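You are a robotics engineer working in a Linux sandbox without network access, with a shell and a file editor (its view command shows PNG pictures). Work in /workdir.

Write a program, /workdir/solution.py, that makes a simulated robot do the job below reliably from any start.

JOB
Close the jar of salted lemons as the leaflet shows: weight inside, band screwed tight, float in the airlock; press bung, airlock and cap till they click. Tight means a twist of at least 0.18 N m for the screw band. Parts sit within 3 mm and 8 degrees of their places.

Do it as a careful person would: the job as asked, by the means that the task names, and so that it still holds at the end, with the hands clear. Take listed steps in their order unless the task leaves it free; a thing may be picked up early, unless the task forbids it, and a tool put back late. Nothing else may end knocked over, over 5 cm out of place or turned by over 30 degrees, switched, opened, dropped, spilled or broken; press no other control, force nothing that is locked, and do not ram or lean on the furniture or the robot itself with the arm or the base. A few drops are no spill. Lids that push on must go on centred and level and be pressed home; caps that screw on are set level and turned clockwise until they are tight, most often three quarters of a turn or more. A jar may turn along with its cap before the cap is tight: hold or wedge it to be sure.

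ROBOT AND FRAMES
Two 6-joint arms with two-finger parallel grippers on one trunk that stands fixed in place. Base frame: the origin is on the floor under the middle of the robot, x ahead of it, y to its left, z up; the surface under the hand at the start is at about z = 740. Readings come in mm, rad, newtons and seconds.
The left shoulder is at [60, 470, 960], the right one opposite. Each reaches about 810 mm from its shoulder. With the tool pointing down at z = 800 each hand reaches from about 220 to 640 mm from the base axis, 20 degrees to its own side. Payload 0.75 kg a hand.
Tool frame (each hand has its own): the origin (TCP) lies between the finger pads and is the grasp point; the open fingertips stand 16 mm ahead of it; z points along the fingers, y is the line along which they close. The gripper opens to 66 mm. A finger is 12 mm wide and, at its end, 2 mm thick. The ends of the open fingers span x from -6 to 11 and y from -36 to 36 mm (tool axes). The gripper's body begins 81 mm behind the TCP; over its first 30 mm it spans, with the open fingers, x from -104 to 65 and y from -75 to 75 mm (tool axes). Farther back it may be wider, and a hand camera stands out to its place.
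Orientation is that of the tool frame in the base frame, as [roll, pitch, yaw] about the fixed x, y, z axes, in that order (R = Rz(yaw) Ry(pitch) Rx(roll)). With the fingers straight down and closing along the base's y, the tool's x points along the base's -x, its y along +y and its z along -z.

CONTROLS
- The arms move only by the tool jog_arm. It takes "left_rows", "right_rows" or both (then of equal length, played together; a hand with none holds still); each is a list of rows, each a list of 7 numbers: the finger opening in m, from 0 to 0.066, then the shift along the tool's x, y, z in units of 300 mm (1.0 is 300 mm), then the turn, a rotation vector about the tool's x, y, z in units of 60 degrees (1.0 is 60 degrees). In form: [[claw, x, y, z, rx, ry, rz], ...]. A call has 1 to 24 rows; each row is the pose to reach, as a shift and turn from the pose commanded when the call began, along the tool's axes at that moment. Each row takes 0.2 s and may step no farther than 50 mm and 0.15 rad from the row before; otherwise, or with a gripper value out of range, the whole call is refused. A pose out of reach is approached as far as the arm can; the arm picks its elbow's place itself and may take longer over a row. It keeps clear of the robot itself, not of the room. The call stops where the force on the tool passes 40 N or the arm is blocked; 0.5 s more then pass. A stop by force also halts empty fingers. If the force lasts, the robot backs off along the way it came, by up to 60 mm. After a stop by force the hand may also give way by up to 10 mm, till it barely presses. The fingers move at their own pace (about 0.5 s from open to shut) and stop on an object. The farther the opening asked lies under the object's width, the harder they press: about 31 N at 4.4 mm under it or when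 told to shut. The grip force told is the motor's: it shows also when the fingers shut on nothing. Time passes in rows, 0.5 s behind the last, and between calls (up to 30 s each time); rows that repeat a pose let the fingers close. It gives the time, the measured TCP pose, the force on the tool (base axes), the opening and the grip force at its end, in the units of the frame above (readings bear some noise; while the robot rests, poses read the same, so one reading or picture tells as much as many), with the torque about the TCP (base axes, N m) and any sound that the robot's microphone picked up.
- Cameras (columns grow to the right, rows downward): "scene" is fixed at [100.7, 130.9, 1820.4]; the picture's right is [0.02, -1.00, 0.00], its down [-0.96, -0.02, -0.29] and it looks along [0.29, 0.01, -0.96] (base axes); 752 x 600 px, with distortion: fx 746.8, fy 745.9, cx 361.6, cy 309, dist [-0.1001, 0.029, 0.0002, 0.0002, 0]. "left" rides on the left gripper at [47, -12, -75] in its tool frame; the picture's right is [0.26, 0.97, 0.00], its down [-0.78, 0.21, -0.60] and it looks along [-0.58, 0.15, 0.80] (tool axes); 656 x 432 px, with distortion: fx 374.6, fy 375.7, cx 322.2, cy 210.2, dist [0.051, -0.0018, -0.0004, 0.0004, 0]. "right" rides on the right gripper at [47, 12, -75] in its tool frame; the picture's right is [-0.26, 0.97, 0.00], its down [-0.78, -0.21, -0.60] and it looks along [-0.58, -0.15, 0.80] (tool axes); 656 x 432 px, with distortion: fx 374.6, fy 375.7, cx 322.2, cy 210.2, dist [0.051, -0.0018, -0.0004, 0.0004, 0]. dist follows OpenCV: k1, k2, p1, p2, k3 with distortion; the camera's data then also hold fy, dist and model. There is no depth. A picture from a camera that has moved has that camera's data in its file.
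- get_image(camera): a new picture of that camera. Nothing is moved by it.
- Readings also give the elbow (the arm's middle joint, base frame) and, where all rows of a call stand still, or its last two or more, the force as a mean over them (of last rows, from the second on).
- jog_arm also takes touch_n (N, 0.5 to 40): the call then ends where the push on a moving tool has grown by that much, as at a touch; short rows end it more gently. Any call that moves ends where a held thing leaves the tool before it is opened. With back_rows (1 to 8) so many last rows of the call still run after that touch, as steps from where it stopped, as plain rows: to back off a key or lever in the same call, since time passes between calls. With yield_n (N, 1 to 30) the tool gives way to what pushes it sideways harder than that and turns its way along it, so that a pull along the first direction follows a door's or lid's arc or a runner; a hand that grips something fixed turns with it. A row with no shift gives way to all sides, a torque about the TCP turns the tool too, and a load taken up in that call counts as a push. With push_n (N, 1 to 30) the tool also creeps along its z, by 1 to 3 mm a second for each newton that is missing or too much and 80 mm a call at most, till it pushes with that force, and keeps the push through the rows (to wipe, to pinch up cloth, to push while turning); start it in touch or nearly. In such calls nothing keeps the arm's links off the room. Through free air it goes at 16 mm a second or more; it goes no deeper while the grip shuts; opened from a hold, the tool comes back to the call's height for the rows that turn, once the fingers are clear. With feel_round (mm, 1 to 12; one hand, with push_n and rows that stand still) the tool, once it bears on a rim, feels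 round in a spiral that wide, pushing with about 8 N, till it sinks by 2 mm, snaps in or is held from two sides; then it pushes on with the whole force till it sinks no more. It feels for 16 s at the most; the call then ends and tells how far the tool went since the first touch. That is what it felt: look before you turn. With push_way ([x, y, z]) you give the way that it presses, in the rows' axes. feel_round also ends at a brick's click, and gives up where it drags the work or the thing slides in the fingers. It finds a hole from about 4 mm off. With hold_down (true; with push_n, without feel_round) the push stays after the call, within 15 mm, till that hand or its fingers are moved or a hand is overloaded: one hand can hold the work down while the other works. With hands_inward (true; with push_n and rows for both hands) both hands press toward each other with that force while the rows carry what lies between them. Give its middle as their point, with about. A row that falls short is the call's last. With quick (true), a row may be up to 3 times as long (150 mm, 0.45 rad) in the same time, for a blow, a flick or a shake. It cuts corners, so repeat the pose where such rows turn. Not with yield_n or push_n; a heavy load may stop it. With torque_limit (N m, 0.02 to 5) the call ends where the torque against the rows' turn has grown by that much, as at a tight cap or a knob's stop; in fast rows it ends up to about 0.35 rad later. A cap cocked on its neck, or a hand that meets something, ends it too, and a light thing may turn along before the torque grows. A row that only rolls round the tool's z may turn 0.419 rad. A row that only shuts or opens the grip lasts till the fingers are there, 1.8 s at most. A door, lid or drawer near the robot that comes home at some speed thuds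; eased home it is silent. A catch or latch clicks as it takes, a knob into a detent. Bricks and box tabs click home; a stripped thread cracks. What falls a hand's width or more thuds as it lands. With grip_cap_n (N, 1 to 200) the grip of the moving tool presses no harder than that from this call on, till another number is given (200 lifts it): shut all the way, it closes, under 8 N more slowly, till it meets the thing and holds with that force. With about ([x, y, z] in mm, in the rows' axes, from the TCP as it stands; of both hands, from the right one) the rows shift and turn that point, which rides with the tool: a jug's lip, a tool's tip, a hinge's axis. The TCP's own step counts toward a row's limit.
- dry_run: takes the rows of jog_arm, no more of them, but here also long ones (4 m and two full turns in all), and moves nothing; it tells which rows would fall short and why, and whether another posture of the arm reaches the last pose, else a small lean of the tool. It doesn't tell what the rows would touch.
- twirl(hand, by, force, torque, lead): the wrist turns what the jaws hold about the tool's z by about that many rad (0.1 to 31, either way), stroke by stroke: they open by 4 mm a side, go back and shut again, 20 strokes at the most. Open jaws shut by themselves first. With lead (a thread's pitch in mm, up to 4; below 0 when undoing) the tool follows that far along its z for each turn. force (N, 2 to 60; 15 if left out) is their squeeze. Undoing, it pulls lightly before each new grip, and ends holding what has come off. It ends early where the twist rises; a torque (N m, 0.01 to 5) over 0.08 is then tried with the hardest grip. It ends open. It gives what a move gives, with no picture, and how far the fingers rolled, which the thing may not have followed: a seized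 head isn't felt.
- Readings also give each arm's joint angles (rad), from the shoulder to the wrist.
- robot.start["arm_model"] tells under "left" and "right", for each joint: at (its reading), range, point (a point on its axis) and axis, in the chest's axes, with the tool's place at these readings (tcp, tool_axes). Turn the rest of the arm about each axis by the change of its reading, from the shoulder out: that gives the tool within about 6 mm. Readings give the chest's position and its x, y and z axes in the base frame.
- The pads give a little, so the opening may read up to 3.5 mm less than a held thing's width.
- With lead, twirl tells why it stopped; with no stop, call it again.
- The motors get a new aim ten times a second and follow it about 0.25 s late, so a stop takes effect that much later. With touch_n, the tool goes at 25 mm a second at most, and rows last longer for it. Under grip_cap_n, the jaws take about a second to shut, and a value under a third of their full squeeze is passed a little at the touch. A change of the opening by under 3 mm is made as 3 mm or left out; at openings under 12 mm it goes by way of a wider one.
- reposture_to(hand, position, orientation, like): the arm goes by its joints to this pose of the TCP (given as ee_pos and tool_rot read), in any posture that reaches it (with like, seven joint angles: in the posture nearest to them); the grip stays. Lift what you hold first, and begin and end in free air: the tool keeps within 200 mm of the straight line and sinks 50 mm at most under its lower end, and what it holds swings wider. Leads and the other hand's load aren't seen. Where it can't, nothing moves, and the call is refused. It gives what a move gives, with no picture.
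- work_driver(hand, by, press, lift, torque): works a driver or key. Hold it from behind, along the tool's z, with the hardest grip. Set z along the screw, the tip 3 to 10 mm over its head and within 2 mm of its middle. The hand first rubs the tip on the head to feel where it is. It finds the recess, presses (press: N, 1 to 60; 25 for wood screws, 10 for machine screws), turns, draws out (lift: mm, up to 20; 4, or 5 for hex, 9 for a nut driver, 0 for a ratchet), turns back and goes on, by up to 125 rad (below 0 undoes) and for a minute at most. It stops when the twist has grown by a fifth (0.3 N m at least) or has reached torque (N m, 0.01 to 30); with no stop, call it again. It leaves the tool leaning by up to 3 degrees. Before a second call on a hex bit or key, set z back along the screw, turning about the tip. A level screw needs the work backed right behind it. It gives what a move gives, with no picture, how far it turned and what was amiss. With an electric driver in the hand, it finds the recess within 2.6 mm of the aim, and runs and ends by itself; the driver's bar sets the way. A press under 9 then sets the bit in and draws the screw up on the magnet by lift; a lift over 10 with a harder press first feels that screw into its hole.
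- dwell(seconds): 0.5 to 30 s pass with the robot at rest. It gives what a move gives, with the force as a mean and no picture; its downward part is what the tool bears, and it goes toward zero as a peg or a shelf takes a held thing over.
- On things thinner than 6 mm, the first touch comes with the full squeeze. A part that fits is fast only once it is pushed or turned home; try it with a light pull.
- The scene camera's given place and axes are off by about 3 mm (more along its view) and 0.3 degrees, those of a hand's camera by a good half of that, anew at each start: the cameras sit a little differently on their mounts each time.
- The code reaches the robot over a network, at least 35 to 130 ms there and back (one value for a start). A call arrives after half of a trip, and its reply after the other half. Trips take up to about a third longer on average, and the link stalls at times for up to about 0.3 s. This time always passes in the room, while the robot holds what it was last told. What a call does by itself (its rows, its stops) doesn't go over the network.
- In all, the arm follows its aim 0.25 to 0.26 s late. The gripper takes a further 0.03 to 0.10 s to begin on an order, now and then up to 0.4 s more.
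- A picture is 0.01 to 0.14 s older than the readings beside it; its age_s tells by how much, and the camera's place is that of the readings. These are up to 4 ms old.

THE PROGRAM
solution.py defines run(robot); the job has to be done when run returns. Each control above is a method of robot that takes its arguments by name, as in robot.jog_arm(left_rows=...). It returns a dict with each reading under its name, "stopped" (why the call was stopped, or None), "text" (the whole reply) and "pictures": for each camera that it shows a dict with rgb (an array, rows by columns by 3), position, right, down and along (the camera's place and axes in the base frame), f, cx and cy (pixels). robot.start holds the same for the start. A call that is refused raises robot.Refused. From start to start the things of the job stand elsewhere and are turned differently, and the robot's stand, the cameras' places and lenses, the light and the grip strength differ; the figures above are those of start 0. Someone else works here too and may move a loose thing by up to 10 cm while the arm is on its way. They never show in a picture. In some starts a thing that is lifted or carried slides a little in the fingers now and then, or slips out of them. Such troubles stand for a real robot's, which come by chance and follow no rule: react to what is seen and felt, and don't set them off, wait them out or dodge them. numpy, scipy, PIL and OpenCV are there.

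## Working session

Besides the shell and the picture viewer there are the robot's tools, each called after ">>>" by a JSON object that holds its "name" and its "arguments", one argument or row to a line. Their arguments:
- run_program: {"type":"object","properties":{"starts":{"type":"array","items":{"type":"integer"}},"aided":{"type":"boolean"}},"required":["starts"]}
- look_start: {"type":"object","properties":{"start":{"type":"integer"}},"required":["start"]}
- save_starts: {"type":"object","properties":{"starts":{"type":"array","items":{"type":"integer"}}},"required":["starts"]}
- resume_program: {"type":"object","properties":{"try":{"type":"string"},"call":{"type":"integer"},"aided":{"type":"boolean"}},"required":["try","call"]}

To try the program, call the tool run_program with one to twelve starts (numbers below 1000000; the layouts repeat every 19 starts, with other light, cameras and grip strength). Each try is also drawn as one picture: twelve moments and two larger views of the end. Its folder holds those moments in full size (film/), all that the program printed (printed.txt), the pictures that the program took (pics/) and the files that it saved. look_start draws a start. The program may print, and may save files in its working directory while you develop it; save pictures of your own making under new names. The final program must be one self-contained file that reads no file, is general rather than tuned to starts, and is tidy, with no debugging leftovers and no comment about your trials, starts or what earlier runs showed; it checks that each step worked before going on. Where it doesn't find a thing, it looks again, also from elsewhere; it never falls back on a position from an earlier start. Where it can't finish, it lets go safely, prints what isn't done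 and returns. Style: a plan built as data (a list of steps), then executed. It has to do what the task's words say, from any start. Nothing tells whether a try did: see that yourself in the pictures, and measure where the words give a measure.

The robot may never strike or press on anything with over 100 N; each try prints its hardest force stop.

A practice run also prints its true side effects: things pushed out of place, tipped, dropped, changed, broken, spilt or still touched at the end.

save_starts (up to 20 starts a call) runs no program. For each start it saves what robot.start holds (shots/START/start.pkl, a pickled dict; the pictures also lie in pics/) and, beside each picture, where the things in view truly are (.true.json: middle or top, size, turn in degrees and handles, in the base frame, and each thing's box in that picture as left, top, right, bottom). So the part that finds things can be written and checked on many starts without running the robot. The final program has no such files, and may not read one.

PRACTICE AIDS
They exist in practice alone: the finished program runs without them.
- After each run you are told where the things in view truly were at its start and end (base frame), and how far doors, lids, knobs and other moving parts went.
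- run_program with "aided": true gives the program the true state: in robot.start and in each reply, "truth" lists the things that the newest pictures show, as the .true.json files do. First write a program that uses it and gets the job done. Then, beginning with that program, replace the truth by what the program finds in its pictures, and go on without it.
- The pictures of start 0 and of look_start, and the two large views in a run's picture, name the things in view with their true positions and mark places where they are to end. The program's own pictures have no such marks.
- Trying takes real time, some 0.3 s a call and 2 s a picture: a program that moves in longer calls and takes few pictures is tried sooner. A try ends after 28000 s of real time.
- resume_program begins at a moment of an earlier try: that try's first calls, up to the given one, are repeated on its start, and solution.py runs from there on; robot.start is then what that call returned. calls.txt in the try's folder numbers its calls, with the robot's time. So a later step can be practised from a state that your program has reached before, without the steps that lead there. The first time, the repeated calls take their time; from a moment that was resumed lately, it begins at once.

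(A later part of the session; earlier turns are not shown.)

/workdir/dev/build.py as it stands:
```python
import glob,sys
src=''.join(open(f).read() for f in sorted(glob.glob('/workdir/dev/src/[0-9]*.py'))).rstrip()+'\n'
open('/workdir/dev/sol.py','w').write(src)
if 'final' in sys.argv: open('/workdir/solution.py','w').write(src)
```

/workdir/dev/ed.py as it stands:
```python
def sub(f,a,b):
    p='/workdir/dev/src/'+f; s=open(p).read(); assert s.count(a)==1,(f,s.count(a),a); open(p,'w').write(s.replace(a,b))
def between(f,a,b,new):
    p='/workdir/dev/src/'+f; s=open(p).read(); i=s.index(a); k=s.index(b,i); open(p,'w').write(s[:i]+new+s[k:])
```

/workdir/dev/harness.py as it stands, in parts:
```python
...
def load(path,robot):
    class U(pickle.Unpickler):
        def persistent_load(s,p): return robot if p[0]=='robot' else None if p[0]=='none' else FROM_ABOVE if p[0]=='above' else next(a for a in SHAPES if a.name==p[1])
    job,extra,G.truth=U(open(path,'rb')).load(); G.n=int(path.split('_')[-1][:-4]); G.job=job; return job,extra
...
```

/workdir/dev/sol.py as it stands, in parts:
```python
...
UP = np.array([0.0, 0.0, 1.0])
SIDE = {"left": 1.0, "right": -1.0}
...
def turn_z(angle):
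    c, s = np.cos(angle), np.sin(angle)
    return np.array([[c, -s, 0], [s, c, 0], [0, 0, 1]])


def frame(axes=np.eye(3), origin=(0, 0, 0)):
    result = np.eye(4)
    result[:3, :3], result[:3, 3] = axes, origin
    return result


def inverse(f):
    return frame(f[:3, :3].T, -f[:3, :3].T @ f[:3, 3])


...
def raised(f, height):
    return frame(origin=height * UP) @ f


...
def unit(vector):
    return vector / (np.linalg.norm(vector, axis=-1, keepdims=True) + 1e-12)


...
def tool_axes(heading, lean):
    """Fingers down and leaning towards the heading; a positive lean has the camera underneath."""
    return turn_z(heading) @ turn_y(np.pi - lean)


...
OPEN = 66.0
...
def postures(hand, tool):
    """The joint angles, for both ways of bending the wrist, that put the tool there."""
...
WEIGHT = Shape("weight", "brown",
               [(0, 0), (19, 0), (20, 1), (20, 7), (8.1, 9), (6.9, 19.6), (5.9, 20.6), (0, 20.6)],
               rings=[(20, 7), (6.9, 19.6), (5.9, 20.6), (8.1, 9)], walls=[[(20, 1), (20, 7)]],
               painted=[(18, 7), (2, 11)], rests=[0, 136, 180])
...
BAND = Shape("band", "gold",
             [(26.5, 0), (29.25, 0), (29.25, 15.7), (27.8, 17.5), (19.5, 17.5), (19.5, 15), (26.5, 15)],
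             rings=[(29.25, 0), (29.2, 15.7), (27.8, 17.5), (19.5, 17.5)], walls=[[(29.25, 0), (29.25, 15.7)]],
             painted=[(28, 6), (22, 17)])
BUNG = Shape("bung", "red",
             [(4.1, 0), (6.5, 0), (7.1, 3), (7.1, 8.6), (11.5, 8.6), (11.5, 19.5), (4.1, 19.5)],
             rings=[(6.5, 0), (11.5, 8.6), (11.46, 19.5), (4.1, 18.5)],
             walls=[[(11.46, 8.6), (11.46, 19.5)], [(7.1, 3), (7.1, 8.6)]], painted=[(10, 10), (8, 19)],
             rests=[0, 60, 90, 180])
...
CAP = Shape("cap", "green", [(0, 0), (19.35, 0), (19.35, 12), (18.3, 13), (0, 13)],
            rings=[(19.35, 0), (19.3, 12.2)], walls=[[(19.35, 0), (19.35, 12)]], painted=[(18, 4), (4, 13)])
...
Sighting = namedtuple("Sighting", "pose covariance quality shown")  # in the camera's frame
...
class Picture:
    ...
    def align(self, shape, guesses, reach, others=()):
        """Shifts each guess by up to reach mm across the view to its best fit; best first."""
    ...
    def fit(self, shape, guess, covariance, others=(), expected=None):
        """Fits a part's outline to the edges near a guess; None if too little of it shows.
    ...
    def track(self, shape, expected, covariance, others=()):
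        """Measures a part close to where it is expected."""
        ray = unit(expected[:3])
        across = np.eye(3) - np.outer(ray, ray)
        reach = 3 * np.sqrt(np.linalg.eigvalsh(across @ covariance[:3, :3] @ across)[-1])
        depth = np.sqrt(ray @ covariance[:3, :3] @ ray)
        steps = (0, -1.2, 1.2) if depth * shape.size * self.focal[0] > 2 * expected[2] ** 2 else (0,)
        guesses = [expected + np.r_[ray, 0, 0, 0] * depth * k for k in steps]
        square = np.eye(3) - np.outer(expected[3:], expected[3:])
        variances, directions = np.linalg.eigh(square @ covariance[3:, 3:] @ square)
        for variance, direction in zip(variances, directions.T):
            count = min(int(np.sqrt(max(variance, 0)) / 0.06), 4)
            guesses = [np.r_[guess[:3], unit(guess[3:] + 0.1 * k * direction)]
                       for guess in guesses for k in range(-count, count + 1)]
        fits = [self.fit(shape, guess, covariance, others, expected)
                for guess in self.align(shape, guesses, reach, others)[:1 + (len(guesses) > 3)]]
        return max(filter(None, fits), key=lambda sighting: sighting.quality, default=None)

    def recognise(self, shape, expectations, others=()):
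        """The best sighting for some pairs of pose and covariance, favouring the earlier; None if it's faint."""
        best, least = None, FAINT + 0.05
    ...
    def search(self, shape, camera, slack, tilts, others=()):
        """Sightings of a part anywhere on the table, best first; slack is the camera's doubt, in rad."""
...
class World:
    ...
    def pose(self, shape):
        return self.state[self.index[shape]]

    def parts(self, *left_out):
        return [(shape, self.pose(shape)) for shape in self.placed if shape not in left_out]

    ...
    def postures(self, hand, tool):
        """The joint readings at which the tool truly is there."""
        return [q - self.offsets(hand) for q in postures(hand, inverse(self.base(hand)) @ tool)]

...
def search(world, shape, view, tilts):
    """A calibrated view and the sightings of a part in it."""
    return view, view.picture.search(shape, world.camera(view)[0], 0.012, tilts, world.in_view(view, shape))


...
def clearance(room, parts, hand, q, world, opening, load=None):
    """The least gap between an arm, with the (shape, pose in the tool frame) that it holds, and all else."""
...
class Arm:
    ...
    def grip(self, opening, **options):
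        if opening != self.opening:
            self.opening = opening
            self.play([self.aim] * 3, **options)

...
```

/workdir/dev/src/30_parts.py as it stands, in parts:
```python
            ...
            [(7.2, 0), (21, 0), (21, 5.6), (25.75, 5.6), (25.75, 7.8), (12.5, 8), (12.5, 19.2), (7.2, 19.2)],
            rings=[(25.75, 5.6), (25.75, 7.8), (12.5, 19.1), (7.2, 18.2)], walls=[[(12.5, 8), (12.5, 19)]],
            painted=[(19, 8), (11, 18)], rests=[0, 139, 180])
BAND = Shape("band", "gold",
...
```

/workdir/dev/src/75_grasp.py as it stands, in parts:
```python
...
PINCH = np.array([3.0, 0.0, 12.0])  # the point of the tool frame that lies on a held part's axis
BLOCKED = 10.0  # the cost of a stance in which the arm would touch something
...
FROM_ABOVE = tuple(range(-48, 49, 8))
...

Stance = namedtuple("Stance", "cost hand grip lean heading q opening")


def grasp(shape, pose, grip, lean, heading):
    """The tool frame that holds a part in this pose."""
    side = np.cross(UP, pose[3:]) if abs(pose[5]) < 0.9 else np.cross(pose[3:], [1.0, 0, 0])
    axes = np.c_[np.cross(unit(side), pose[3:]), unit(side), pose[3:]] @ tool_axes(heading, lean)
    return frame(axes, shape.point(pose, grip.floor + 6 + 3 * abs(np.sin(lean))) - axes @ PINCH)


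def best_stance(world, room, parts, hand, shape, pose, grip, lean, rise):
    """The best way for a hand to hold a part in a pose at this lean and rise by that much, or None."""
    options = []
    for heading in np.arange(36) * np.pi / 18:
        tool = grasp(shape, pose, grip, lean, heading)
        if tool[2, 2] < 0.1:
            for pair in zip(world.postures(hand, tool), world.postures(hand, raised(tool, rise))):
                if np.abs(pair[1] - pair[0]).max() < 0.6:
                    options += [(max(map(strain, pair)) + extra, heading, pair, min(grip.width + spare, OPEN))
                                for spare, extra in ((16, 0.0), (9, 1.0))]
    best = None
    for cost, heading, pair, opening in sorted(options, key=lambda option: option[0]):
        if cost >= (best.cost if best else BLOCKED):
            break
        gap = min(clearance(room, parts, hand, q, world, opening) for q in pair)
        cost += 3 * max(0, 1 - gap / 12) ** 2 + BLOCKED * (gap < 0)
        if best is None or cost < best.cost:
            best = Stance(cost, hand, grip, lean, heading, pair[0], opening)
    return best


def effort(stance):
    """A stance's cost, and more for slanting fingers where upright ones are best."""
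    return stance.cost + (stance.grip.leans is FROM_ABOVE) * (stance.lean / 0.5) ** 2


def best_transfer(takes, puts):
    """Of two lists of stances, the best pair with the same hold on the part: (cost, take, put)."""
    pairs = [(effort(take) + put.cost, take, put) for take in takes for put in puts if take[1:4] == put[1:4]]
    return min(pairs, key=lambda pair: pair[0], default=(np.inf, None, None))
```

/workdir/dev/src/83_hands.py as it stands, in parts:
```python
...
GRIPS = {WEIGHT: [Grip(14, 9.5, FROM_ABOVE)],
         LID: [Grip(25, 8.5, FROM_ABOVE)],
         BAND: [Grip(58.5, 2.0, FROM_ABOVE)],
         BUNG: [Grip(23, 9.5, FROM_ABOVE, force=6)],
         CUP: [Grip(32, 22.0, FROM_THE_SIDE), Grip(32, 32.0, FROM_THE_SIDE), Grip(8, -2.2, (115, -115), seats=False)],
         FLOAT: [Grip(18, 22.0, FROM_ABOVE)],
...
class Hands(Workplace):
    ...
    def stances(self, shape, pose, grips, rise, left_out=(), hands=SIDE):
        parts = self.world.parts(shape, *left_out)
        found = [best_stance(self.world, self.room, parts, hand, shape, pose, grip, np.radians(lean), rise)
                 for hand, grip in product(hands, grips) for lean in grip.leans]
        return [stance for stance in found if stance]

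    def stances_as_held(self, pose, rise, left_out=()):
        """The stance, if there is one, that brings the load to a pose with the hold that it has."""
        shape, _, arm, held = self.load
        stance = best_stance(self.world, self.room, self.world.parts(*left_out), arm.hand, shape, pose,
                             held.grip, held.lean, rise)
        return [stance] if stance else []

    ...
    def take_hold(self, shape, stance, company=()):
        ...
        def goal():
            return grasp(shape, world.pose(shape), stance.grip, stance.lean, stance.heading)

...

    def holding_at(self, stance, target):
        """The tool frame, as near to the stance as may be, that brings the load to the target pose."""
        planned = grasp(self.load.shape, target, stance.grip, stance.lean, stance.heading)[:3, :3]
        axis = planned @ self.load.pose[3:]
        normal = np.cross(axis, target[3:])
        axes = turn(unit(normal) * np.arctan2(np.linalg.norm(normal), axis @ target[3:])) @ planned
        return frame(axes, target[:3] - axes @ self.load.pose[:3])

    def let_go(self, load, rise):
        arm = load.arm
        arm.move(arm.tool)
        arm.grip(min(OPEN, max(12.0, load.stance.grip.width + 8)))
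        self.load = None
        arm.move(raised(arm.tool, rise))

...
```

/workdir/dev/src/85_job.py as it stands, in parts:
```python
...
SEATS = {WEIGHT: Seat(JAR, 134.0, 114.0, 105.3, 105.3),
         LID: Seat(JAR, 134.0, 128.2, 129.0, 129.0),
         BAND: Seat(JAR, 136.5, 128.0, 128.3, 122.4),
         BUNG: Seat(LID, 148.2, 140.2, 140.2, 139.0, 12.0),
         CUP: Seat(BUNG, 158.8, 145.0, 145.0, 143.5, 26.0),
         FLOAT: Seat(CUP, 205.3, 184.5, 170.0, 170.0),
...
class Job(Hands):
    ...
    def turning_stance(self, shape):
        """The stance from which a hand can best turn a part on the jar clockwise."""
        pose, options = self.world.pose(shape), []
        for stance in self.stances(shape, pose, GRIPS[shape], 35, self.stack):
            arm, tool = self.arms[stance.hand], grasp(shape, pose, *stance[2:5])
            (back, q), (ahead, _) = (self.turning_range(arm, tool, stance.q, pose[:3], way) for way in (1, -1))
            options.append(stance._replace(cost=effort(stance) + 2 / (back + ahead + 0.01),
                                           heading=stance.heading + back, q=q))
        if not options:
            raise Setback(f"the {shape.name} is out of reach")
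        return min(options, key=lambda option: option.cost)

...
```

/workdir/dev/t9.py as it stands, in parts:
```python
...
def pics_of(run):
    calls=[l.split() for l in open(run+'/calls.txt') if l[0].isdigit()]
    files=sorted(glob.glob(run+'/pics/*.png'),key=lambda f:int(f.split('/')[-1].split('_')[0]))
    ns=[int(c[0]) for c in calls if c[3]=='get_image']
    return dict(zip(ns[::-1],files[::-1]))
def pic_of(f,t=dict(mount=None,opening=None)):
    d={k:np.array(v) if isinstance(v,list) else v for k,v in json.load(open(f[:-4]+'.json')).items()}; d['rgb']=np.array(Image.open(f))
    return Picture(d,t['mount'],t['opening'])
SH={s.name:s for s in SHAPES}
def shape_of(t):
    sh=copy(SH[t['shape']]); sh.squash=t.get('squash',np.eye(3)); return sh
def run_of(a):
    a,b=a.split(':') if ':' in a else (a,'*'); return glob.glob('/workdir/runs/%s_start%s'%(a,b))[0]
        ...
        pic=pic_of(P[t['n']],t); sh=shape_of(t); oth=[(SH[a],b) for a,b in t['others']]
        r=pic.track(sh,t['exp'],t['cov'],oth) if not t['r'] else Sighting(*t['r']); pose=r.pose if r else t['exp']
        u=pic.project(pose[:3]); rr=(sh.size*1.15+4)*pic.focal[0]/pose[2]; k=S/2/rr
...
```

View /workdir/start0/pics/000_scene.png

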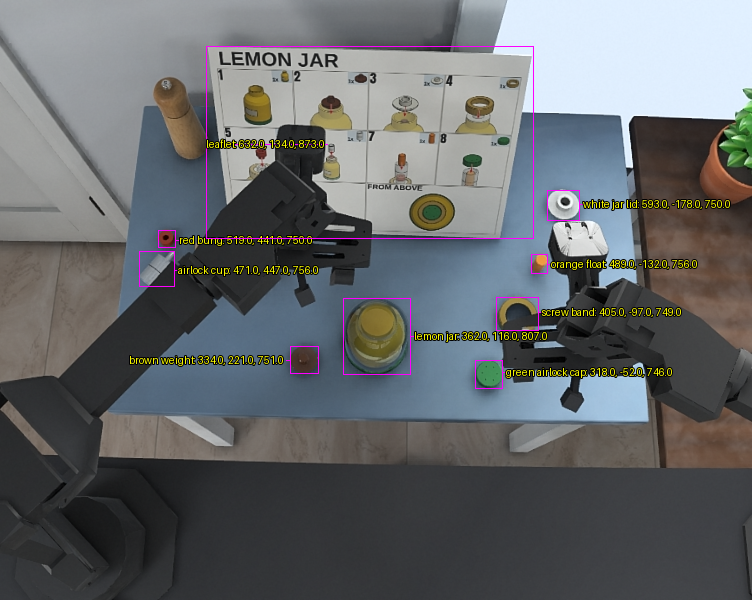

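```bash
cd /workdir && ls runs | tail -20 && cat runs/035*/trace.txt | cut -c1-150 | head -70
```

```text
026_start22
027_start22
028_start22
029_start38
030_start38
031_start41
031_start42
031_start43
031_start44
032_start39
032_start40
032_start44
032_start45
032_start46
032_start47
032_start48
032_start49
033_start46
034_start46
035_start46
#96 STEP place band
#96  take band left c0.0 w58 lean 24 head 300 open 66 q[ 1.   0.8  1.5 -0.   0.5 -0. ]
#97   travel right gap 25 [ 0.1 -0.5  2.1 -0.   1.6 -0.1]
#99   travel left gap 25 [ 1.   0.7  1.5 -0.   0.5 -0. ]
#100     move z29.3 off [ 0.6  1.3 -0.8] F [ 1.2 -1.5  4.3]
#101   see band q0.67 sh0.89 d [ 0.2  0.4 -0.2] tilt [ 0.1 -0.1 -0.1] rng 114
#102     move z25.3 off [ 0.1 -0.9 -0. ] F [ 1.2 -2.7  4.9]
#103   see band q0.68 sh0.92 d [-0.2 -0.3 -0.1] tilt [ 0.   0.1 -0. ] rng 110
#104     move z22.3 off [ 0.4  0.9 -1.9] F [-1.7  6.3  3.5]
#105     move z9.4 off [0.4 0.1 1.6] F [ 1.6 -2.8  4.9]
#106     move z5.4 off [-1.   0.  -0.5] F [-6.6 10.5  5.3]
#106     lower short -0.5
#107   grip width 57.4
#108     move z40.0 off [-0.8 -0.3 -0.6] F [ 0.7 -2.2 -8.6]
#109   see band q0.71 sh0.98 d [ 0.1 -0.3 -0.4] tilt [-0.1  0.   0. ] rng 97
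#112   travel left gap 25 [ 1.   0.8  0.9 -0.1  1.1  0.1]
#113     move z163.7 off [-1.1 -0.8 -0.8] F [ 2.7 -4.2  4.9]
#114   see lid q0.53 sh0.92 d [ 0.1  1.  -1. ] tilt [ 0.2 -0.  -0.1] rng 132
#115     move z159.2 off [ 0.5 -0.5 -0.5] F [ 2.1 -2.8  4.9]
#116   see lid q0.52 sh0.92 d [ 0.1  0.1 -0.1] tilt [ 0.1 -0.  -0. ] rng 129
#117     move z161.2 off [ 0.1 -0.1 -2. ] F [ 16.8 -20.9   0.8]
#118     move z149.2 off [-0.8  0.6 -2.6] F [-7.1  8.6 -0.1]
#119   see lid q0.48 sh0.47 d [-0.1  0.2  0.2] tilt [ 0.1 -0.3 -0.1] rng 106
#119   see band q0.65 sh0.97 d [ 0.1 -0.1  1.2] tilt [-1.7  0.1  0.8] rng 98
#120     move z145.4 off [ 0.2 -0.5  0.2] F [ 16.  -18.9  -1.5]
#121 EVENT jog_arm stopped in row 2 (left hand): it sank and bears again, or is held from two sides ['the left tool went since the first touch: [1.5, 
#122   see band q0.62 sh0.97 d [ 1. -0. -2.] tilt [-13.9   0.8   9.5] rng 96
#122 FEEL (0, 0) t 8.8 foot 132.4 xy [ 2.3 -3.1] tilt [ 10.  -10.3] F [-4.1  3.8 -0.4] jar [0. 0. 0.] stopped in row 2 (left hand): it sank and bears 
#125   travel left gap 25 [ 1.   0.5  1.5 -0.3  0.4  0.3]
#126     move z169.7 off [ 0.   0.6 -0.8] F [ 0.2 -1.2  4.9]
#127   see lid q0.56 sh1.00 d [-0.1 -0.9  0.4] tilt [ 0.1 -0.3 -0.1] rng 161
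#128     move z166.1 off [ 0.2 -0.  -1.4] F [-0.4  2.2  4. ]
#129   see lid q0.57 sh1.00 d [-0.4  0.6  0.6] tilt [ 0.4 -0.4 -0.4] rng 160
#130     move z162.1 off [ 0.2 -0.1  1.7] F [-10.3  11.   -0.9]
#131     move z150.1 off [ 0.1  0.  -0.2] F [ 1.5 -2.9  4.3]
#132   see lid q0.33 sh0.35 d [-2.6  0.4 -2.2] tilt [-1.1  0.1  1. ] rng 100
#132   see band q0.62 sh0.98 d [-0.  -0.1  0.1] tilt [-0.1 -0.   0.1] rng 96
#133     move z145.1 off [ 1.1 -0.1  1.8] F [-7.2  5.2  3.4]
#142 EVENT jog_arm  ['the left tool went since the first touch: [0.3, 0.1, -0.8]']
#143   see band q0.56 sh0.98 d [ 0.3  0.1 -0.7] tilt [-3.4  0.1  3.4] rng 95
#143 FEEL (2, 0) t 17.8 foot 134.6 xy [ 5.3 -1.1] tilt [ 2.7 -2.3] F [ 4.2 -4.7 11.2] jar [1. 0. 1.] None
#145   travel left gap 25 [ 1.   0.3  1.7 -0.3  0.3  0.4]
#146     move z205.2 off [-1.1  0.8 -0.6] F [-2.1  0.8  2.8]
#147   see lid q0.54 sh0.83 d [2.8 1.2 1.5] tilt [ 0.1 -0.2 -0.1] rng 188
#148     move z203.4 off [ 0.7 -0.6 -0.2] F [ 0.4 -2.1  5.1]
#149   see lid q0.54 sh0.95 d [-0.4  0.9  2.3] tilt [ 0.2  0.1 -0.2] rng 186
#150     move z162.2 off [1.6 1.  0.8] F [-9.7 11.1  0.2]
#151     move z150.2 off [1.  0.5 0.3] F [-0.4  1.1  3.7]
#152   see lid q0.27 sh0.41 d [ 0.5 -0.4  0.7] tilt [-0.1  0.3  0.1] rng 100
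#152   see band q0.61 sh0.98 d [ 0. -0.  0.] tilt [-0. -0.  0.] rng 95
#153     move z145.2 off [-0.1  0.1  0.4] F [ 2.4 -2.1  4.6]
#154 EVENT jog_arm  ['the left tool went since the first touch: [2.5, -2.8, 0.2]']
#155   see band q0.51 sh0.98 d [-0.1  0.1 -0.6] tilt [-2.8 -0.2  3.3] rng 95
#155 FEEL (-2, 0) t 18.2 foot 129.3 xy [ 0.9 -2.7] tilt [ 1.8 -2. ] F [ 2.7 -4.3  8.1] jar [ 0. -2.  2.] None
#158   travel left gap 25 [ 0.9  0.4  1.7 -0.3  0.1  0.3]
#159     move z168.8 off [ 0.6  0.  -0.2] F [-0.8 -2.   5.5]
#160   see lid NONE
#160 !! place the band: the jar isn't where it was
#161     move z238.6 off [ 1.2  0.2 -0. ] F [ 0.7 -1.1 -8.1]
#161 SEEK jar
#162   travel left gap 155 [ 0.2 -0.5  2.1 -0.   1.5 -0.2]
#164   travel right gap 64 [ 0.4 -0.   1.8  0.   1.5  0.5]
#166   travel right gap 61 [0.9 0.3 1.3 0.1 1.6 0.9]
#168   travel right gap 167 [ 0.8 -0.   1.8 -0.   1.3 -0. ]
#170   travel right gap 109 [ 0.4  0.5  1.1 -0.   1.6 -1.3]
#171 FOUND jar [477.6   2.8 807.    0.    0.    1. ] [472.0, 1.0, 807.0]
#171 STEP place band
#172   travel right gap 50 [ 0.1 -0.5  2.1 -0.   1.6 -0.1]
#173   travel left gap 25 [ 0.9  0.4  1.7 -0.3  0.1  0.3]
#174     move z170.2 off [0.8 0.3 0.3] F [ 0.1 -1.2  4.6]
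```

```bash
cd /workdir/dev && python t9.py r035:46 160 p160 152lid 132lid && cd .. && python - <<'E'
import glob,re
for d in sorted(glob.glob('runs/03[12]*')):
    out=[];cur=None
    for l in open(d+'/trace.txt'):
        m=re.search(r' put (\w+ ?\w*?) (left|right) .*lean (-?\d+)',l)
        if m: cur=[m[1][:7],m[3],0]; out.append(cur)
        if 'STEP' in l or 'SEAT' in l: cur=None
        if cur and 'lower short' in l: cur[2]+=1
    print(d[5:],' '.join('%s(%s):%d'%tuple(c) for c in out)[:230])
E
```

```text
031_start41 weight(8):0 lid(16):0 band(8):0 bung(8):0 airlock(-60):0 float(16):0 cap(16):0
031_start42 weight(32):0 lid(32):0 band(32):0 bung(8):0 airlock(-80):0 float(8):0
031_start43 weight(40):0 lid(8):0 band(16):0 band(16):0 bung(40):0 airlock(-90):0 float(16):0
031_start44 weight(32):0 lid(16):0 band(40):0 bung(0):0 airlock(-60):0 float(48):0 float(48):0 float(48):0 float(48):0 float(48):0 float(48):0 float(48):0 float(48):0
032_start39 weight(32):1 lid(40):0 lid(40):0 lid(40):0 lid(40):0 lid(40):0 lid(40):0 lid(40):2 band(40):2 band(40):0 band(40):2 band(40):5 bung(32):2 airlock(-80):2 float(40):0 float(40):0 float(40):0 float(40):0 float(40):0 float(40):0 float
032_start40 weight(40):1
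032_start44 weight(32):1 lid(16):2 band(40):3 band(40):0 band(40):2 bung(0):2 airlock(-60):2 float(48):2 cap(40):2
032_start45 weight(24):1 lid(24):2 band(24):7 bung(40):2 airlock(-60):4 float(48):1 cap(32):2
032_start46 weight(24):1 lid(24):2 band(24):6 band(24):2 bung(24):2 airlock(-90):5 float(32):1 cap(32):2
032_start47 weight(24):1 lid(8):2 band(8):2 bung(32):2 airlock(-70):2 float(0):1 cap(24):2
032_start48 weight(16):1 lid(48):2 band(32):6 band(32):6 band(32):0 band(32):2 band(16):2 bung(16):2 airlock(-70):2 float(24):1 cap(48):0 cap(48):0 cap(48):0 cap(48):0 cap(48):0 cap(48):0 cap(48):0 cap(48):0
032_start49 weight(8):1
```

View /workdir/tmp/v.png

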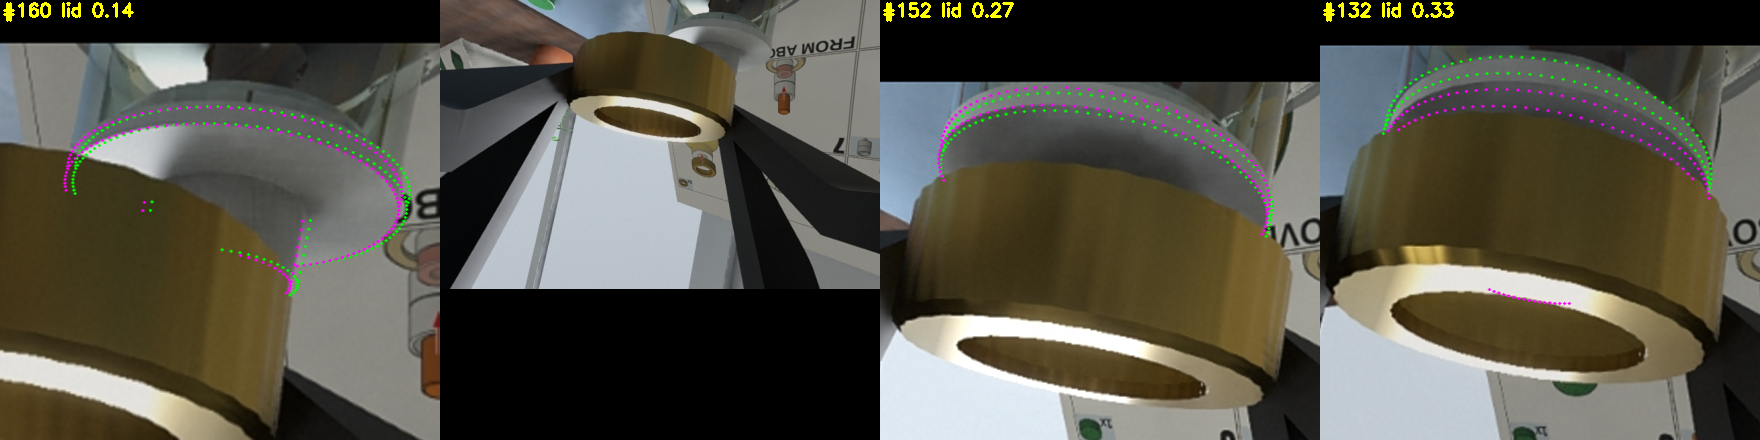

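```bash
cd /workdir/dev && cp -r src old/src_v4 && cp sol.py old/sol_v4.py && python - <<'E'
from ed import *
sub('30_parts.py',"""rings=[(25.75, 5.6), (25.75, 7.8), (12.5, 19.1), (7.2, 18.2)], walls=[[(12.5, 8), (12.5, 19)]],
            painted""","""rings=[(21, 0), (25.75, 5.6), (25.75, 7.8), (12.5, 19.1), (7.2, 18.2)], walls=[[(12.5, 8), (12.5, 19)]],
            painted""")
sub('40_vision.py',"""        fits = [self.fit(shape, guess, covariance, others, expected)
                for guess in self.align(shape, guesses, reach, others)[:1 + (len(guesses) > 3)]]
        return max(filter(None, fits), key=lambda sighting: sighting.quality, default=None)
""","""        fits = [self.fit(shape, guess, covariance, others, expected)
                for guess in [expected] + self.align(shape, guesses, reach, others)[:1 + (len(guesses) > 3)]]
        prior = np.linalg.inv(covariance)
        return max(filter(None, fits), default=None,
                   key=lambda fit: fit.quality - 0.01 * (fit.pose - expected) @ prior @ (fit.pose - expected))
""")
E
python build.py; cat dv.py; cat > t16.py <<'E'
"""re-run recorded tracks of one shape: old vs new"""
from t9 import *
name=sys.argv[1]; lim=float(sys.argv[2])
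for a in sys.argv[3:]:
    run=run_of(a); P=pics_of(run); T=pickle.load(open(run+'/tracks.pkl','rb')); row=[]
    for t in T:
        if t['shape']!=name or t['n'] not in P: continue
        pic=pic_of(P[t['n']],t); sh=shape_of(t); oth=[(SH[a],b) for a,b in t['others']]
        r=pic.track(sh,t['exp'],t['cov'],oth); o=t['r'] and Sighting(*t['r'])
        f=lambda s: '%.2f/%.1f'%(s.quality,np.linalg.norm((s.pose-t['exp'])[:3])) if s else '-'
        if not o or not r or min(o.quality,r.quality)<lim or np.linalg.norm((o.pose-r.pose)[:3])>0.7: row.append('#%d %s>%s'%(t['n'],f(o),f(r)))
    print(a,'; '.join(row[:22]))
E
python t16.py lid 0.36 035:46 032:39 032:44 032:45 032:46 032:47 032:48
```

```text
import sys; sys.path.insert(0,'/workdir/dev')
import os; os.environ['OMP_NUM_THREADS']='1'; os.environ['OPENBLAS_NUM_THREADS']='1'
from sol import *; from data import survey; import time, pickle
cv2.setNumThreads(1); np.set_printoptions(precision=2,suppress=True,linewidth=200)
NAMES={JAR:'lemon jar',WEIGHT:'brown weight',LID:'white jar lid',FLOAT:'orange float',BAND:'screw band',BUNG:'red bung',CUP:'airlock cup',CAP:'green airlock cap'}
def draw(pic,items,scale=1,im=None,col=(255,0,255)):
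    im=cv2.resize(pic.rgb,None,fx=scale,fy=scale,interpolation=cv2.INTER_CUBIC) if im is None else im
    for sh,pose,*lab in items:
        px=pic.outline(sh,pose)[1]
        for u in px: cv2.circle(im,tuple(np.round(((u+.5)*scale-.5)*16).astype(int)),12,col,-1,cv2.LINE_AA,4)
        if lab and len(px): cv2.putText(im,lab[0],tuple((px.max(0)*scale).astype(int)),0,.45,(255,255,0),1,cv2.LINE_AA)
    return im
def sheet(ims,n,name='/workdir/tmp/a.png'):
    h=max(i.shape[0] for i in ims); w=max(i.shape[1] for i in ims)
    ims=[np.pad(i,((0,h-i.shape[0]),(0,w-i.shape[1]),(0,0))) for i in ims]
    while len(ims)%n: ims.append(ims[0]*0)
    cv2.imwrite(name,np.vstack([np.hstack(ims[i:i+n]) for i in range(0,len(ims),n)])[...,::-1])
035:46 #132 0.33/3.5>0.37/2.1; #152 0.27/1.0>0.26/1.0; #160 ->0.16/3.8; #175 ->0.17/3.6; #190 ->0.19/1.4; #205 ->0.17/2.8; #220 ->0.18/1.9; #233 ->0.17/0.7; #246 ->0.18/1.2; #261 ->0.23/1.5
032:39 #159 0.46/1.4>0.54/2.3; #163 0.49/0.2>0.58/0.9; #202 0.32/1.9>0.29/1.6; #210 ->0.19/2.1; #214 0.34/1.5>0.35/1.5; #216 ->0.23/0.2; #229 0.33/0.8>0.34/0.8; #231 ->0.26/0.8; #246 0.27/0.7>0.28/0.4; #249 ->0.16/0.1; #258 ->0.20/0.9; #268 ->0.24/0.6; #273 0.33/0.4>0.34/0.3; #276 ->0.22/1.8; #284 ->0.23/2.3; #287 ->0.07/2.8; #305 0.28/2.6>0.18/1.8; #312 ->0.16/3.4; #321 ->0.18/1.1; #330 ->0.15/1.8; #340 ->0.16/3.7; #345 0.37/0.4>0.35/1.0
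032:44 #126 0.41/0.5>0.50/1.9; #134 0.34/0.6>0.41/1.2; #141 0.33/0.5>0.40/0.9; #156 ->0.34/1.0; #161 ->0.47/0.3; #176 ->0.45/0.6; #191 0.26/2.8>0.47/0.3; #194 0.27/0.7>0.31/2.6
032:45 #115 0.30/1.1>0.30/1.1; #124 0.37/2.4>0.43/0.6; #134 0.31/2.8>0.33/1.4; #141 ->0.36/1.7; #150 0.25/2.4>0.25/0.9; #157 0.34/5.6>0.22/2.7; #166 ->0.20/3.0; #170 0.33/3.1>0.36/3.1; #172 0.30/0.7>0.34/0.8; #175 0.25/1.0>0.21/0.6; #193 0.29/3.7>0.30/3.6
032:46 #118 0.32/0.4>0.32/0.4; #125 0.32/1.5>0.33/0.9; #147 0.33/0.2>0.37/0.7; #161 0.32/1.3>0.36/0.6; #169 0.27/3.7>0.23/0.5
032:47 
032:48 #237 ->0.10/3.2; #267 0.32/1.9>-0.03/1.8; #270 ->0.07/3.2; #350 0.27/2.4>0.43/5.1; #352 ->0.38/4.0; #407 0.72/0.6>-0.01/0.7; #418 0.53/1.6>0.03/1.8; #469 0.75/0.4>0.72/1.7; #471 0.75/0.6>0.73/1.9; #521 0.65/0.5>0.10/5.2; #534 0.50/3.4>0.20/10.6
```

```bash
cd /workdir/dev && sed -i "s/r=pic.track(sh,t\['exp'\],t\['cov'\],oth) if not t\['r'\] else/r=pic.track(sh,t['exp'],t['cov'],oth) if not t['r'] or os.environ.get('RE') else/" t9.py && RE=1 python t9.py r032:44 126lid 134lid 156lid r032:39 159lid 249lid 312lid r032:45 157lid r032:48 407lid; ls ../runs/032_start48/pics | wc -l; grep -c get_image ../runs/032_start48/calls.txt
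```

```text
352
173
```

View /workdir/tmp/v.png

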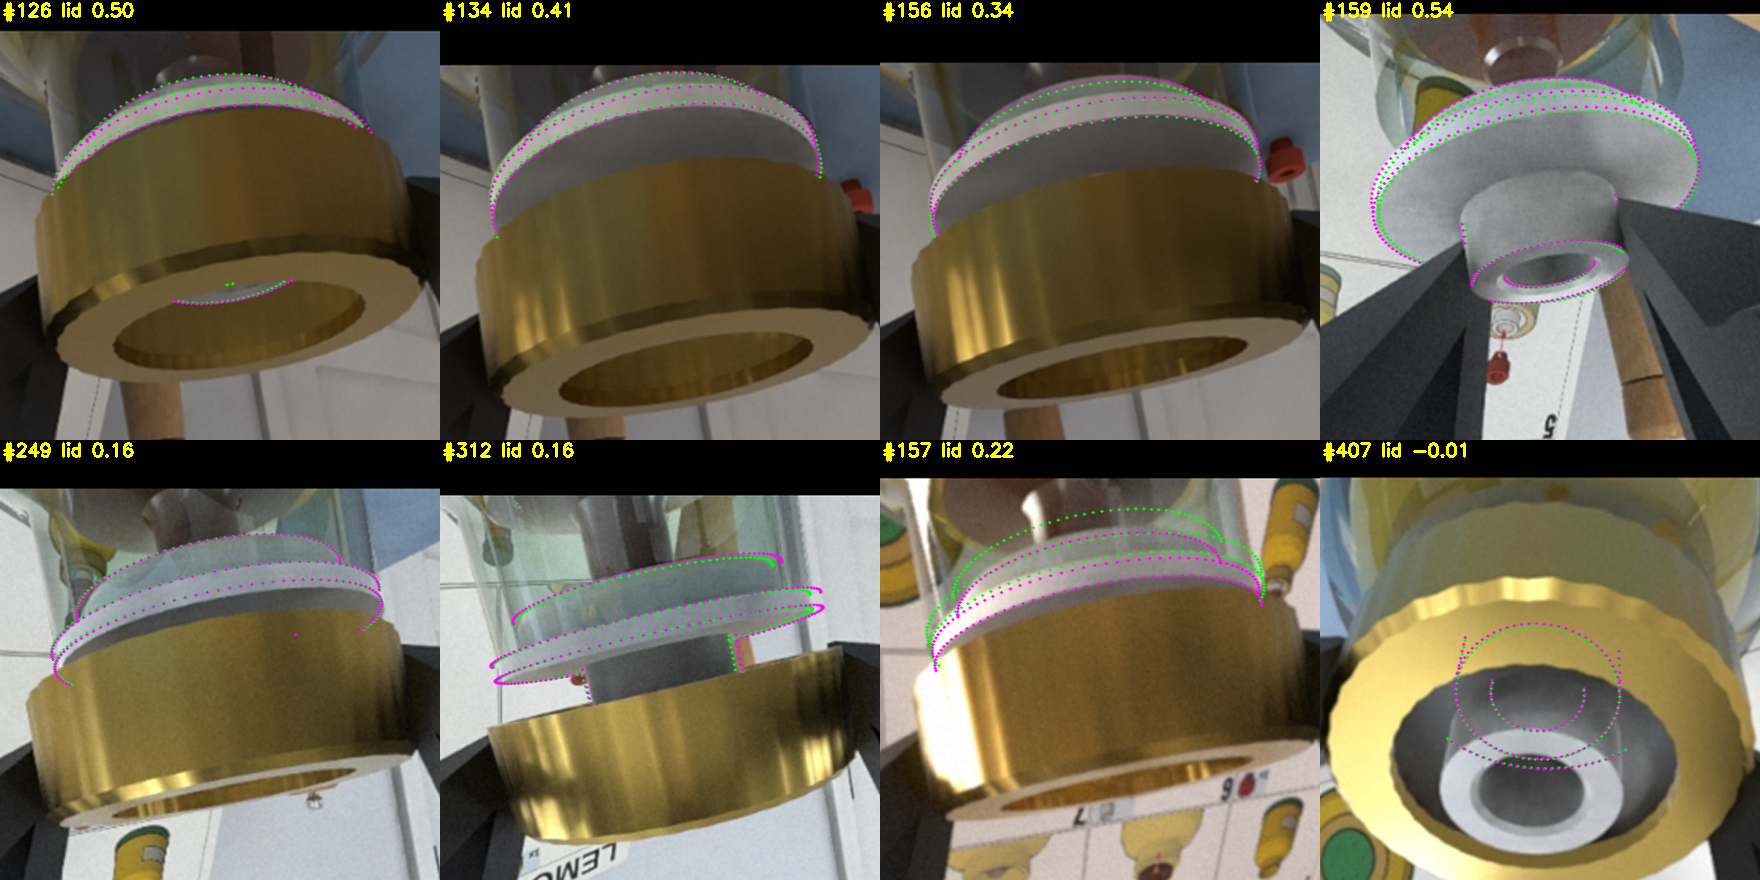

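```bash
cd /workdir/dev && python - <<'E'
from ed import *
# ---- grasp
between('75_grasp.py','Stance = namedtuple','def best_transfer','''Stance = namedtuple("Stance", "cost hand grip lean heading q opening")


def in_fingers(shape, grip, lean):
    """The pose, in the tool frame, of a part that is held with this grip and lean."""
    axis = tool_axes(0, lean)[2]
    return np.r_[PINCH + axis * (shape.height / 2 - grip.floor - 6 - 3 * abs(np.sin(lean))), axis]


def holding(held, pose, heading):
    """The tool frame, turned to a heading about the part's axis, that brings a held part to a pose."""
    def own(part, side):
        side = unit(side - part[3:] * (part[3:] @ side))
        return frame(np.c_[np.cross(side, part[3:]), side, part[3:]], part[:3])

    across = np.array([0.0, 1.0, 0.0])
    place = own(pose, np.cross(UP, pose[3:]) if abs(pose[5]) < 0.9 else across)
    return place @ frame(turn_z(heading)) @ inverse(own(held, across))


def grasp(shape, pose, stance):
    return holding(in_fingers(shape, stance.grip, stance.lean), pose, stance.heading)


def best_stance(world, room, parts, hand, grip, held, pose, rise):
    """The best way for a hand to have a held part in a pose and rise by that much, or None."""
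    options, lean = [], np.arctan2(-held[3], -held[5])
    for heading in np.arange(36) * np.pi / 18:
        tool = holding(held, pose, heading)
        if tool[2, 2] < 0.1:
            for pair in zip(world.postures(hand, tool), world.postures(hand, raised(tool, rise))):
                if np.abs(pair[1] - pair[0]).max() < 0.6:
                    options += [(max(map(strain, pair)) + extra, heading, pair, min(grip.width + spare, OPEN))
                                for spare, extra in ((16, 0.0), (9, 1.0))]
    best = None
    for cost, heading, pair, opening in sorted(options, key=lambda option: option[0]):
        if cost >= (best.cost if best else BLOCKED):
            break
        gap = min(clearance(room, parts, hand, q, world, opening) for q in pair)
        cost += 3 * max(0, 1 - gap / 12) ** 2 + BLOCKED * (gap < 0)
        if best is None or cost < best.cost:
            best = Stance(cost, hand, grip, lean, heading, pair[0], opening)
    return best


def effort(stance):
    """A stance's cost, and more for slanting fingers where upright ones are best."""
    return stance.cost + (stance.grip.leans is FROM_ABOVE) * (stance.lean / 0.5) ** 2


''')
sub('83_hands.py','best_stance(self.world, self.room, parts, hand, shape, pose, grip, np.radians(lean), rise)\n                 for','best_stance(self.world, self.room, parts, hand, grip, in_fingers(shape, grip, np.radians(lean)),\n                             pose, rise) for')
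sub('83_hands.py','''        shape, _, arm, held = self.load
        stance = best_stance(self.world, self.room, self.world.parts(*left_out), arm.hand, shape, pose,
                             held.grip, held.lean, rise)
''','''        _, held, arm, taken = self.load
        stance = best_stance(self.world, self.room, self.world.parts(*left_out), arm.hand, taken.grip, held, pose, rise)
''')
sub('83_hands.py','grasp(shape, world.pose(shape), stance.grip, stance.lean, stance.heading)','grasp(shape, world.pose(shape), stance)')
between('83_hands.py','    def holding_at','    def let_go','''    def holding_at(self, stance, pose):
        return holding(self.load.pose, pose, stance.heading)

''')
sub('85_job.py','grasp(shape, pose, *stance[2:5])','grasp(shape, pose, stance)')
E
python build.py; cat > t17.py <<'E'
"""costs by lean for a saved state"""
import harness; from harness import *
job,_=load(sys.argv[1],None)
for sh in (WEIGHT,BAND,BUNG,CAP):
    seat=SEATS[sh]; t=time.time()
    puts=job.stances(sh,job.seat(sh,seat.leave),GRIPS[sh],seat.entry-seat.leave+25,job.stack)
    takes=job.stances(sh,job.world.pose(sh),GRIPS[sh],40)
    for h in SIDE:
        f=lambda L:' '.join('%d:%.1f'%(round(np.degrees(s.lean)),s.cost) for s in L if s.hand==h and s.cost<8)
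        print(sh.name,h,'PUT',f(puts),'| TAKE',f(takes))
E
for r in 032_start39 032_start46 032_start48; do echo $r; python t17.py $(ls ../runs/$r/state_*.pkl | sort -t_ -k3 -n | head -1); done
```

```text
032_start39
weight left PUT -48:0.3 -40:0.3 -32:0.7 -24:4.0 32:0.3 40:0.0 48:0.1 | TAKE -48:1.3 -40:0.1 -32:0.1 -24:0.1 -16:0.0 -8:0.0 0:0.0 8:0.0 16:0.0 24:0.2 32:0.3 40:0.3 48:0.1
weight right PUT -48:0.4 -40:0.8 40:0.4 48:0.1 | TAKE 
band left PUT -48:0.3 -40:0.3 -32:0.7 -24:3.7 32:0.2 40:0.0 48:0.1 | TAKE 
band right PUT -48:0.3 -40:0.8 40:0.4 48:0.1 | TAKE -40:0.3 -32:0.3 -24:0.4 -16:0.5 -8:1.0 8:0.7 16:0.2 24:0.0 32:0.1 40:0.3 48:0.5
bung left PUT -48:2.4 48:2.1 | TAKE -48:1.3 -40:0.2 -32:0.1 -24:0.1 -16:0.1 -8:0.0 0:0.0 8:0.0 16:0.0 24:0.1 32:0.3 40:0.3 48:0.2
bung right PUT -48:0.1 -40:0.1 -32:0.1 -24:0.0 -16:0.0 -8:0.0 0:0.0 8:0.0 16:0.0 24:0.0 32:0.1 40:0.2 48:0.3 | TAKE 
cap left PUT -48:0.2 -40:0.2 -32:0.2 -24:0.2 -16:0.2 -8:0.3 0:1.0 8:0.0 16:0.0 24:0.0 32:0.0 40:0.0 48:0.2 | TAKE 
cap right PUT  | TAKE -40:0.4 -32:0.4 -24:0.5 -16:0.6 -8:2.2 16:0.3 24:0.1 32:0.1 40:0.3 48:0.5
032_start46
weight left PUT -48:0.3 -40:0.2 -32:0.3 -24:0.4 -16:2.0 16:1.8 24:0.0 32:0.0 40:0.0 48:0.2 | TAKE -48:1.3 -40:0.2 -32:0.1 -24:0.1 -16:0.0 -8:0.0 0:0.0 8:0.0 16:0.0 24:0.1 32:0.3 40:0.3 48:0.1
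weight right PUT -48:0.3 -40:0.3 -32:0.3 -24:0.5 -16:2.7 16:2.8 24:0.1 32:0.0 40:0.0 48:0.2 | TAKE -48:1.6 -40:0.4 -32:0.5 -24:0.6 -16:2.0 24:0.3 32:0.1 40:0.3 48:0.5
band left PUT -48:0.3 -40:0.2 -32:0.3 -24:0.4 -16:1.9 16:1.7 24:0.0 32:0.0 40:0.0 48:0.2 | TAKE -40:0.3 -32:0.3 -24:0.3 -16:0.3 -8:0.4 0:0.8 8:0.2 16:0.0 24:0.0 32:0.2 40:0.3 48:0.5
band right PUT -48:0.3 -40:0.2 -32:0.3 -24:0.4 -16:2.5 16:2.5 24:0.1 32:0.0 40:0.0 48:0.2 | TAKE -40:0.2 -32:0.2 -24:0.2 -16:0.2 -8:0.2 0:0.1 8:0.0 16:0.0 24:0.0 32:0.2 40:0.4 48:0.3
bung left PUT -48:0.3 -40:0.3 -32:0.5 -24:2.2 24:2.0 32:0.0 40:0.0 48:0.1 | TAKE -48:1.2 -40:0.1 -32:0.0 -24:0.0 -16:0.0 -8:0.0 0:0.0 8:0.0 16:0.1 24:0.2 32:0.3 40:0.3 48:0.0
bung right PUT -48:0.1 -40:0.1 -32:0.1 -24:0.0 -16:0.0 -8:0.0 0:0.0 8:0.0 16:0.0 24:0.0 32:0.0 40:0.2 48:0.3 | TAKE -48:1.9 -40:0.9 40:0.5 48:0.7
cap left PUT -48:0.2 -40:0.2 -32:0.2 -24:0.2 -16:0.2 -8:0.2 0:0.2 8:0.0 16:0.0 24:0.0 32:0.0 40:0.0 48:0.2 | TAKE 
cap right PUT -48:0.3 -40:1.3 40:0.8 48:0.0 | TAKE -40:0.2 -32:0.1 -24:0.1 -16:0.1 -8:0.0 0:0.0 8:0.0 16:0.0 24:0.1 32:0.3 40:0.4 48:0.1
032_start48
weight left PUT -48:0.2 -40:0.2 -32:0.2 -24:0.3 -16:0.5 -8:2.6 8:3.0 16:0.1 24:0.0 32:0.0 40:0.0 48:0.3 | TAKE -48:1.3 -40:0.2 -32:0.1 -24:0.0 -16:0.0 -8:0.0 0:0.0 8:0.0 16:0.1 24:0.2 32:0.3 40:0.4 48:0.0
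weight right PUT -48:1.5 48:1.2 | TAKE 48:4.8
band left PUT -48:0.2 -40:0.2 -32:0.2 -24:0.3 -16:0.5 -8:2.4 8:2.6 16:0.1 24:0.0 32:0.0 40:0.0 48:0.3 | TAKE -40:0.6 -32:0.9 32:0.5 40:0.3 48:0.6
band right PUT -48:1.5 48:1.1 | TAKE -40:0.3 -32:0.3 -24:0.3 -16:0.4 -8:0.7 8:0.4 16:0.1 24:0.0 32:0.1 40:0.3 48:0.5
bung left PUT  | TAKE -48:1.3 -40:0.2 -32:0.1 -24:0.1 -16:0.1 -8:0.0 0:0.0 8:0.0 16:0.0 24:0.1 32:0.3 40:0.3 48:0.5
bung right PUT -48:0.1 -40:0.1 -32:0.1 -24:0.1 -16:0.0 -8:0.0 0:0.0 8:0.0 16:0.0 24:0.0 32:0.0 40:0.2 48:0.3 | TAKE -48:1.8 -40:0.6 -32:1.0 32:0.5 40:0.4 48:0.7
cap left PUT -48:0.1 -40:0.1 -32:0.1 -24:0.0 -16:0.0 -8:0.0 0:0.0 8:0.0 16:0.0 24:0.0 32:0.0 40:0.1 48:0.3 | TAKE 
cap right PUT -48:0.3 -40:0.5 -32:2.4 32:2.2 40:0.1 48:0.0 | TAKE -40:0.3 -32:0.2 -24:0.2 -16:0.3 -8:0.3 0:0.3 8:0.1 16:0.0 24:0.0 32:0.2 40:0.4 48:0.6
```

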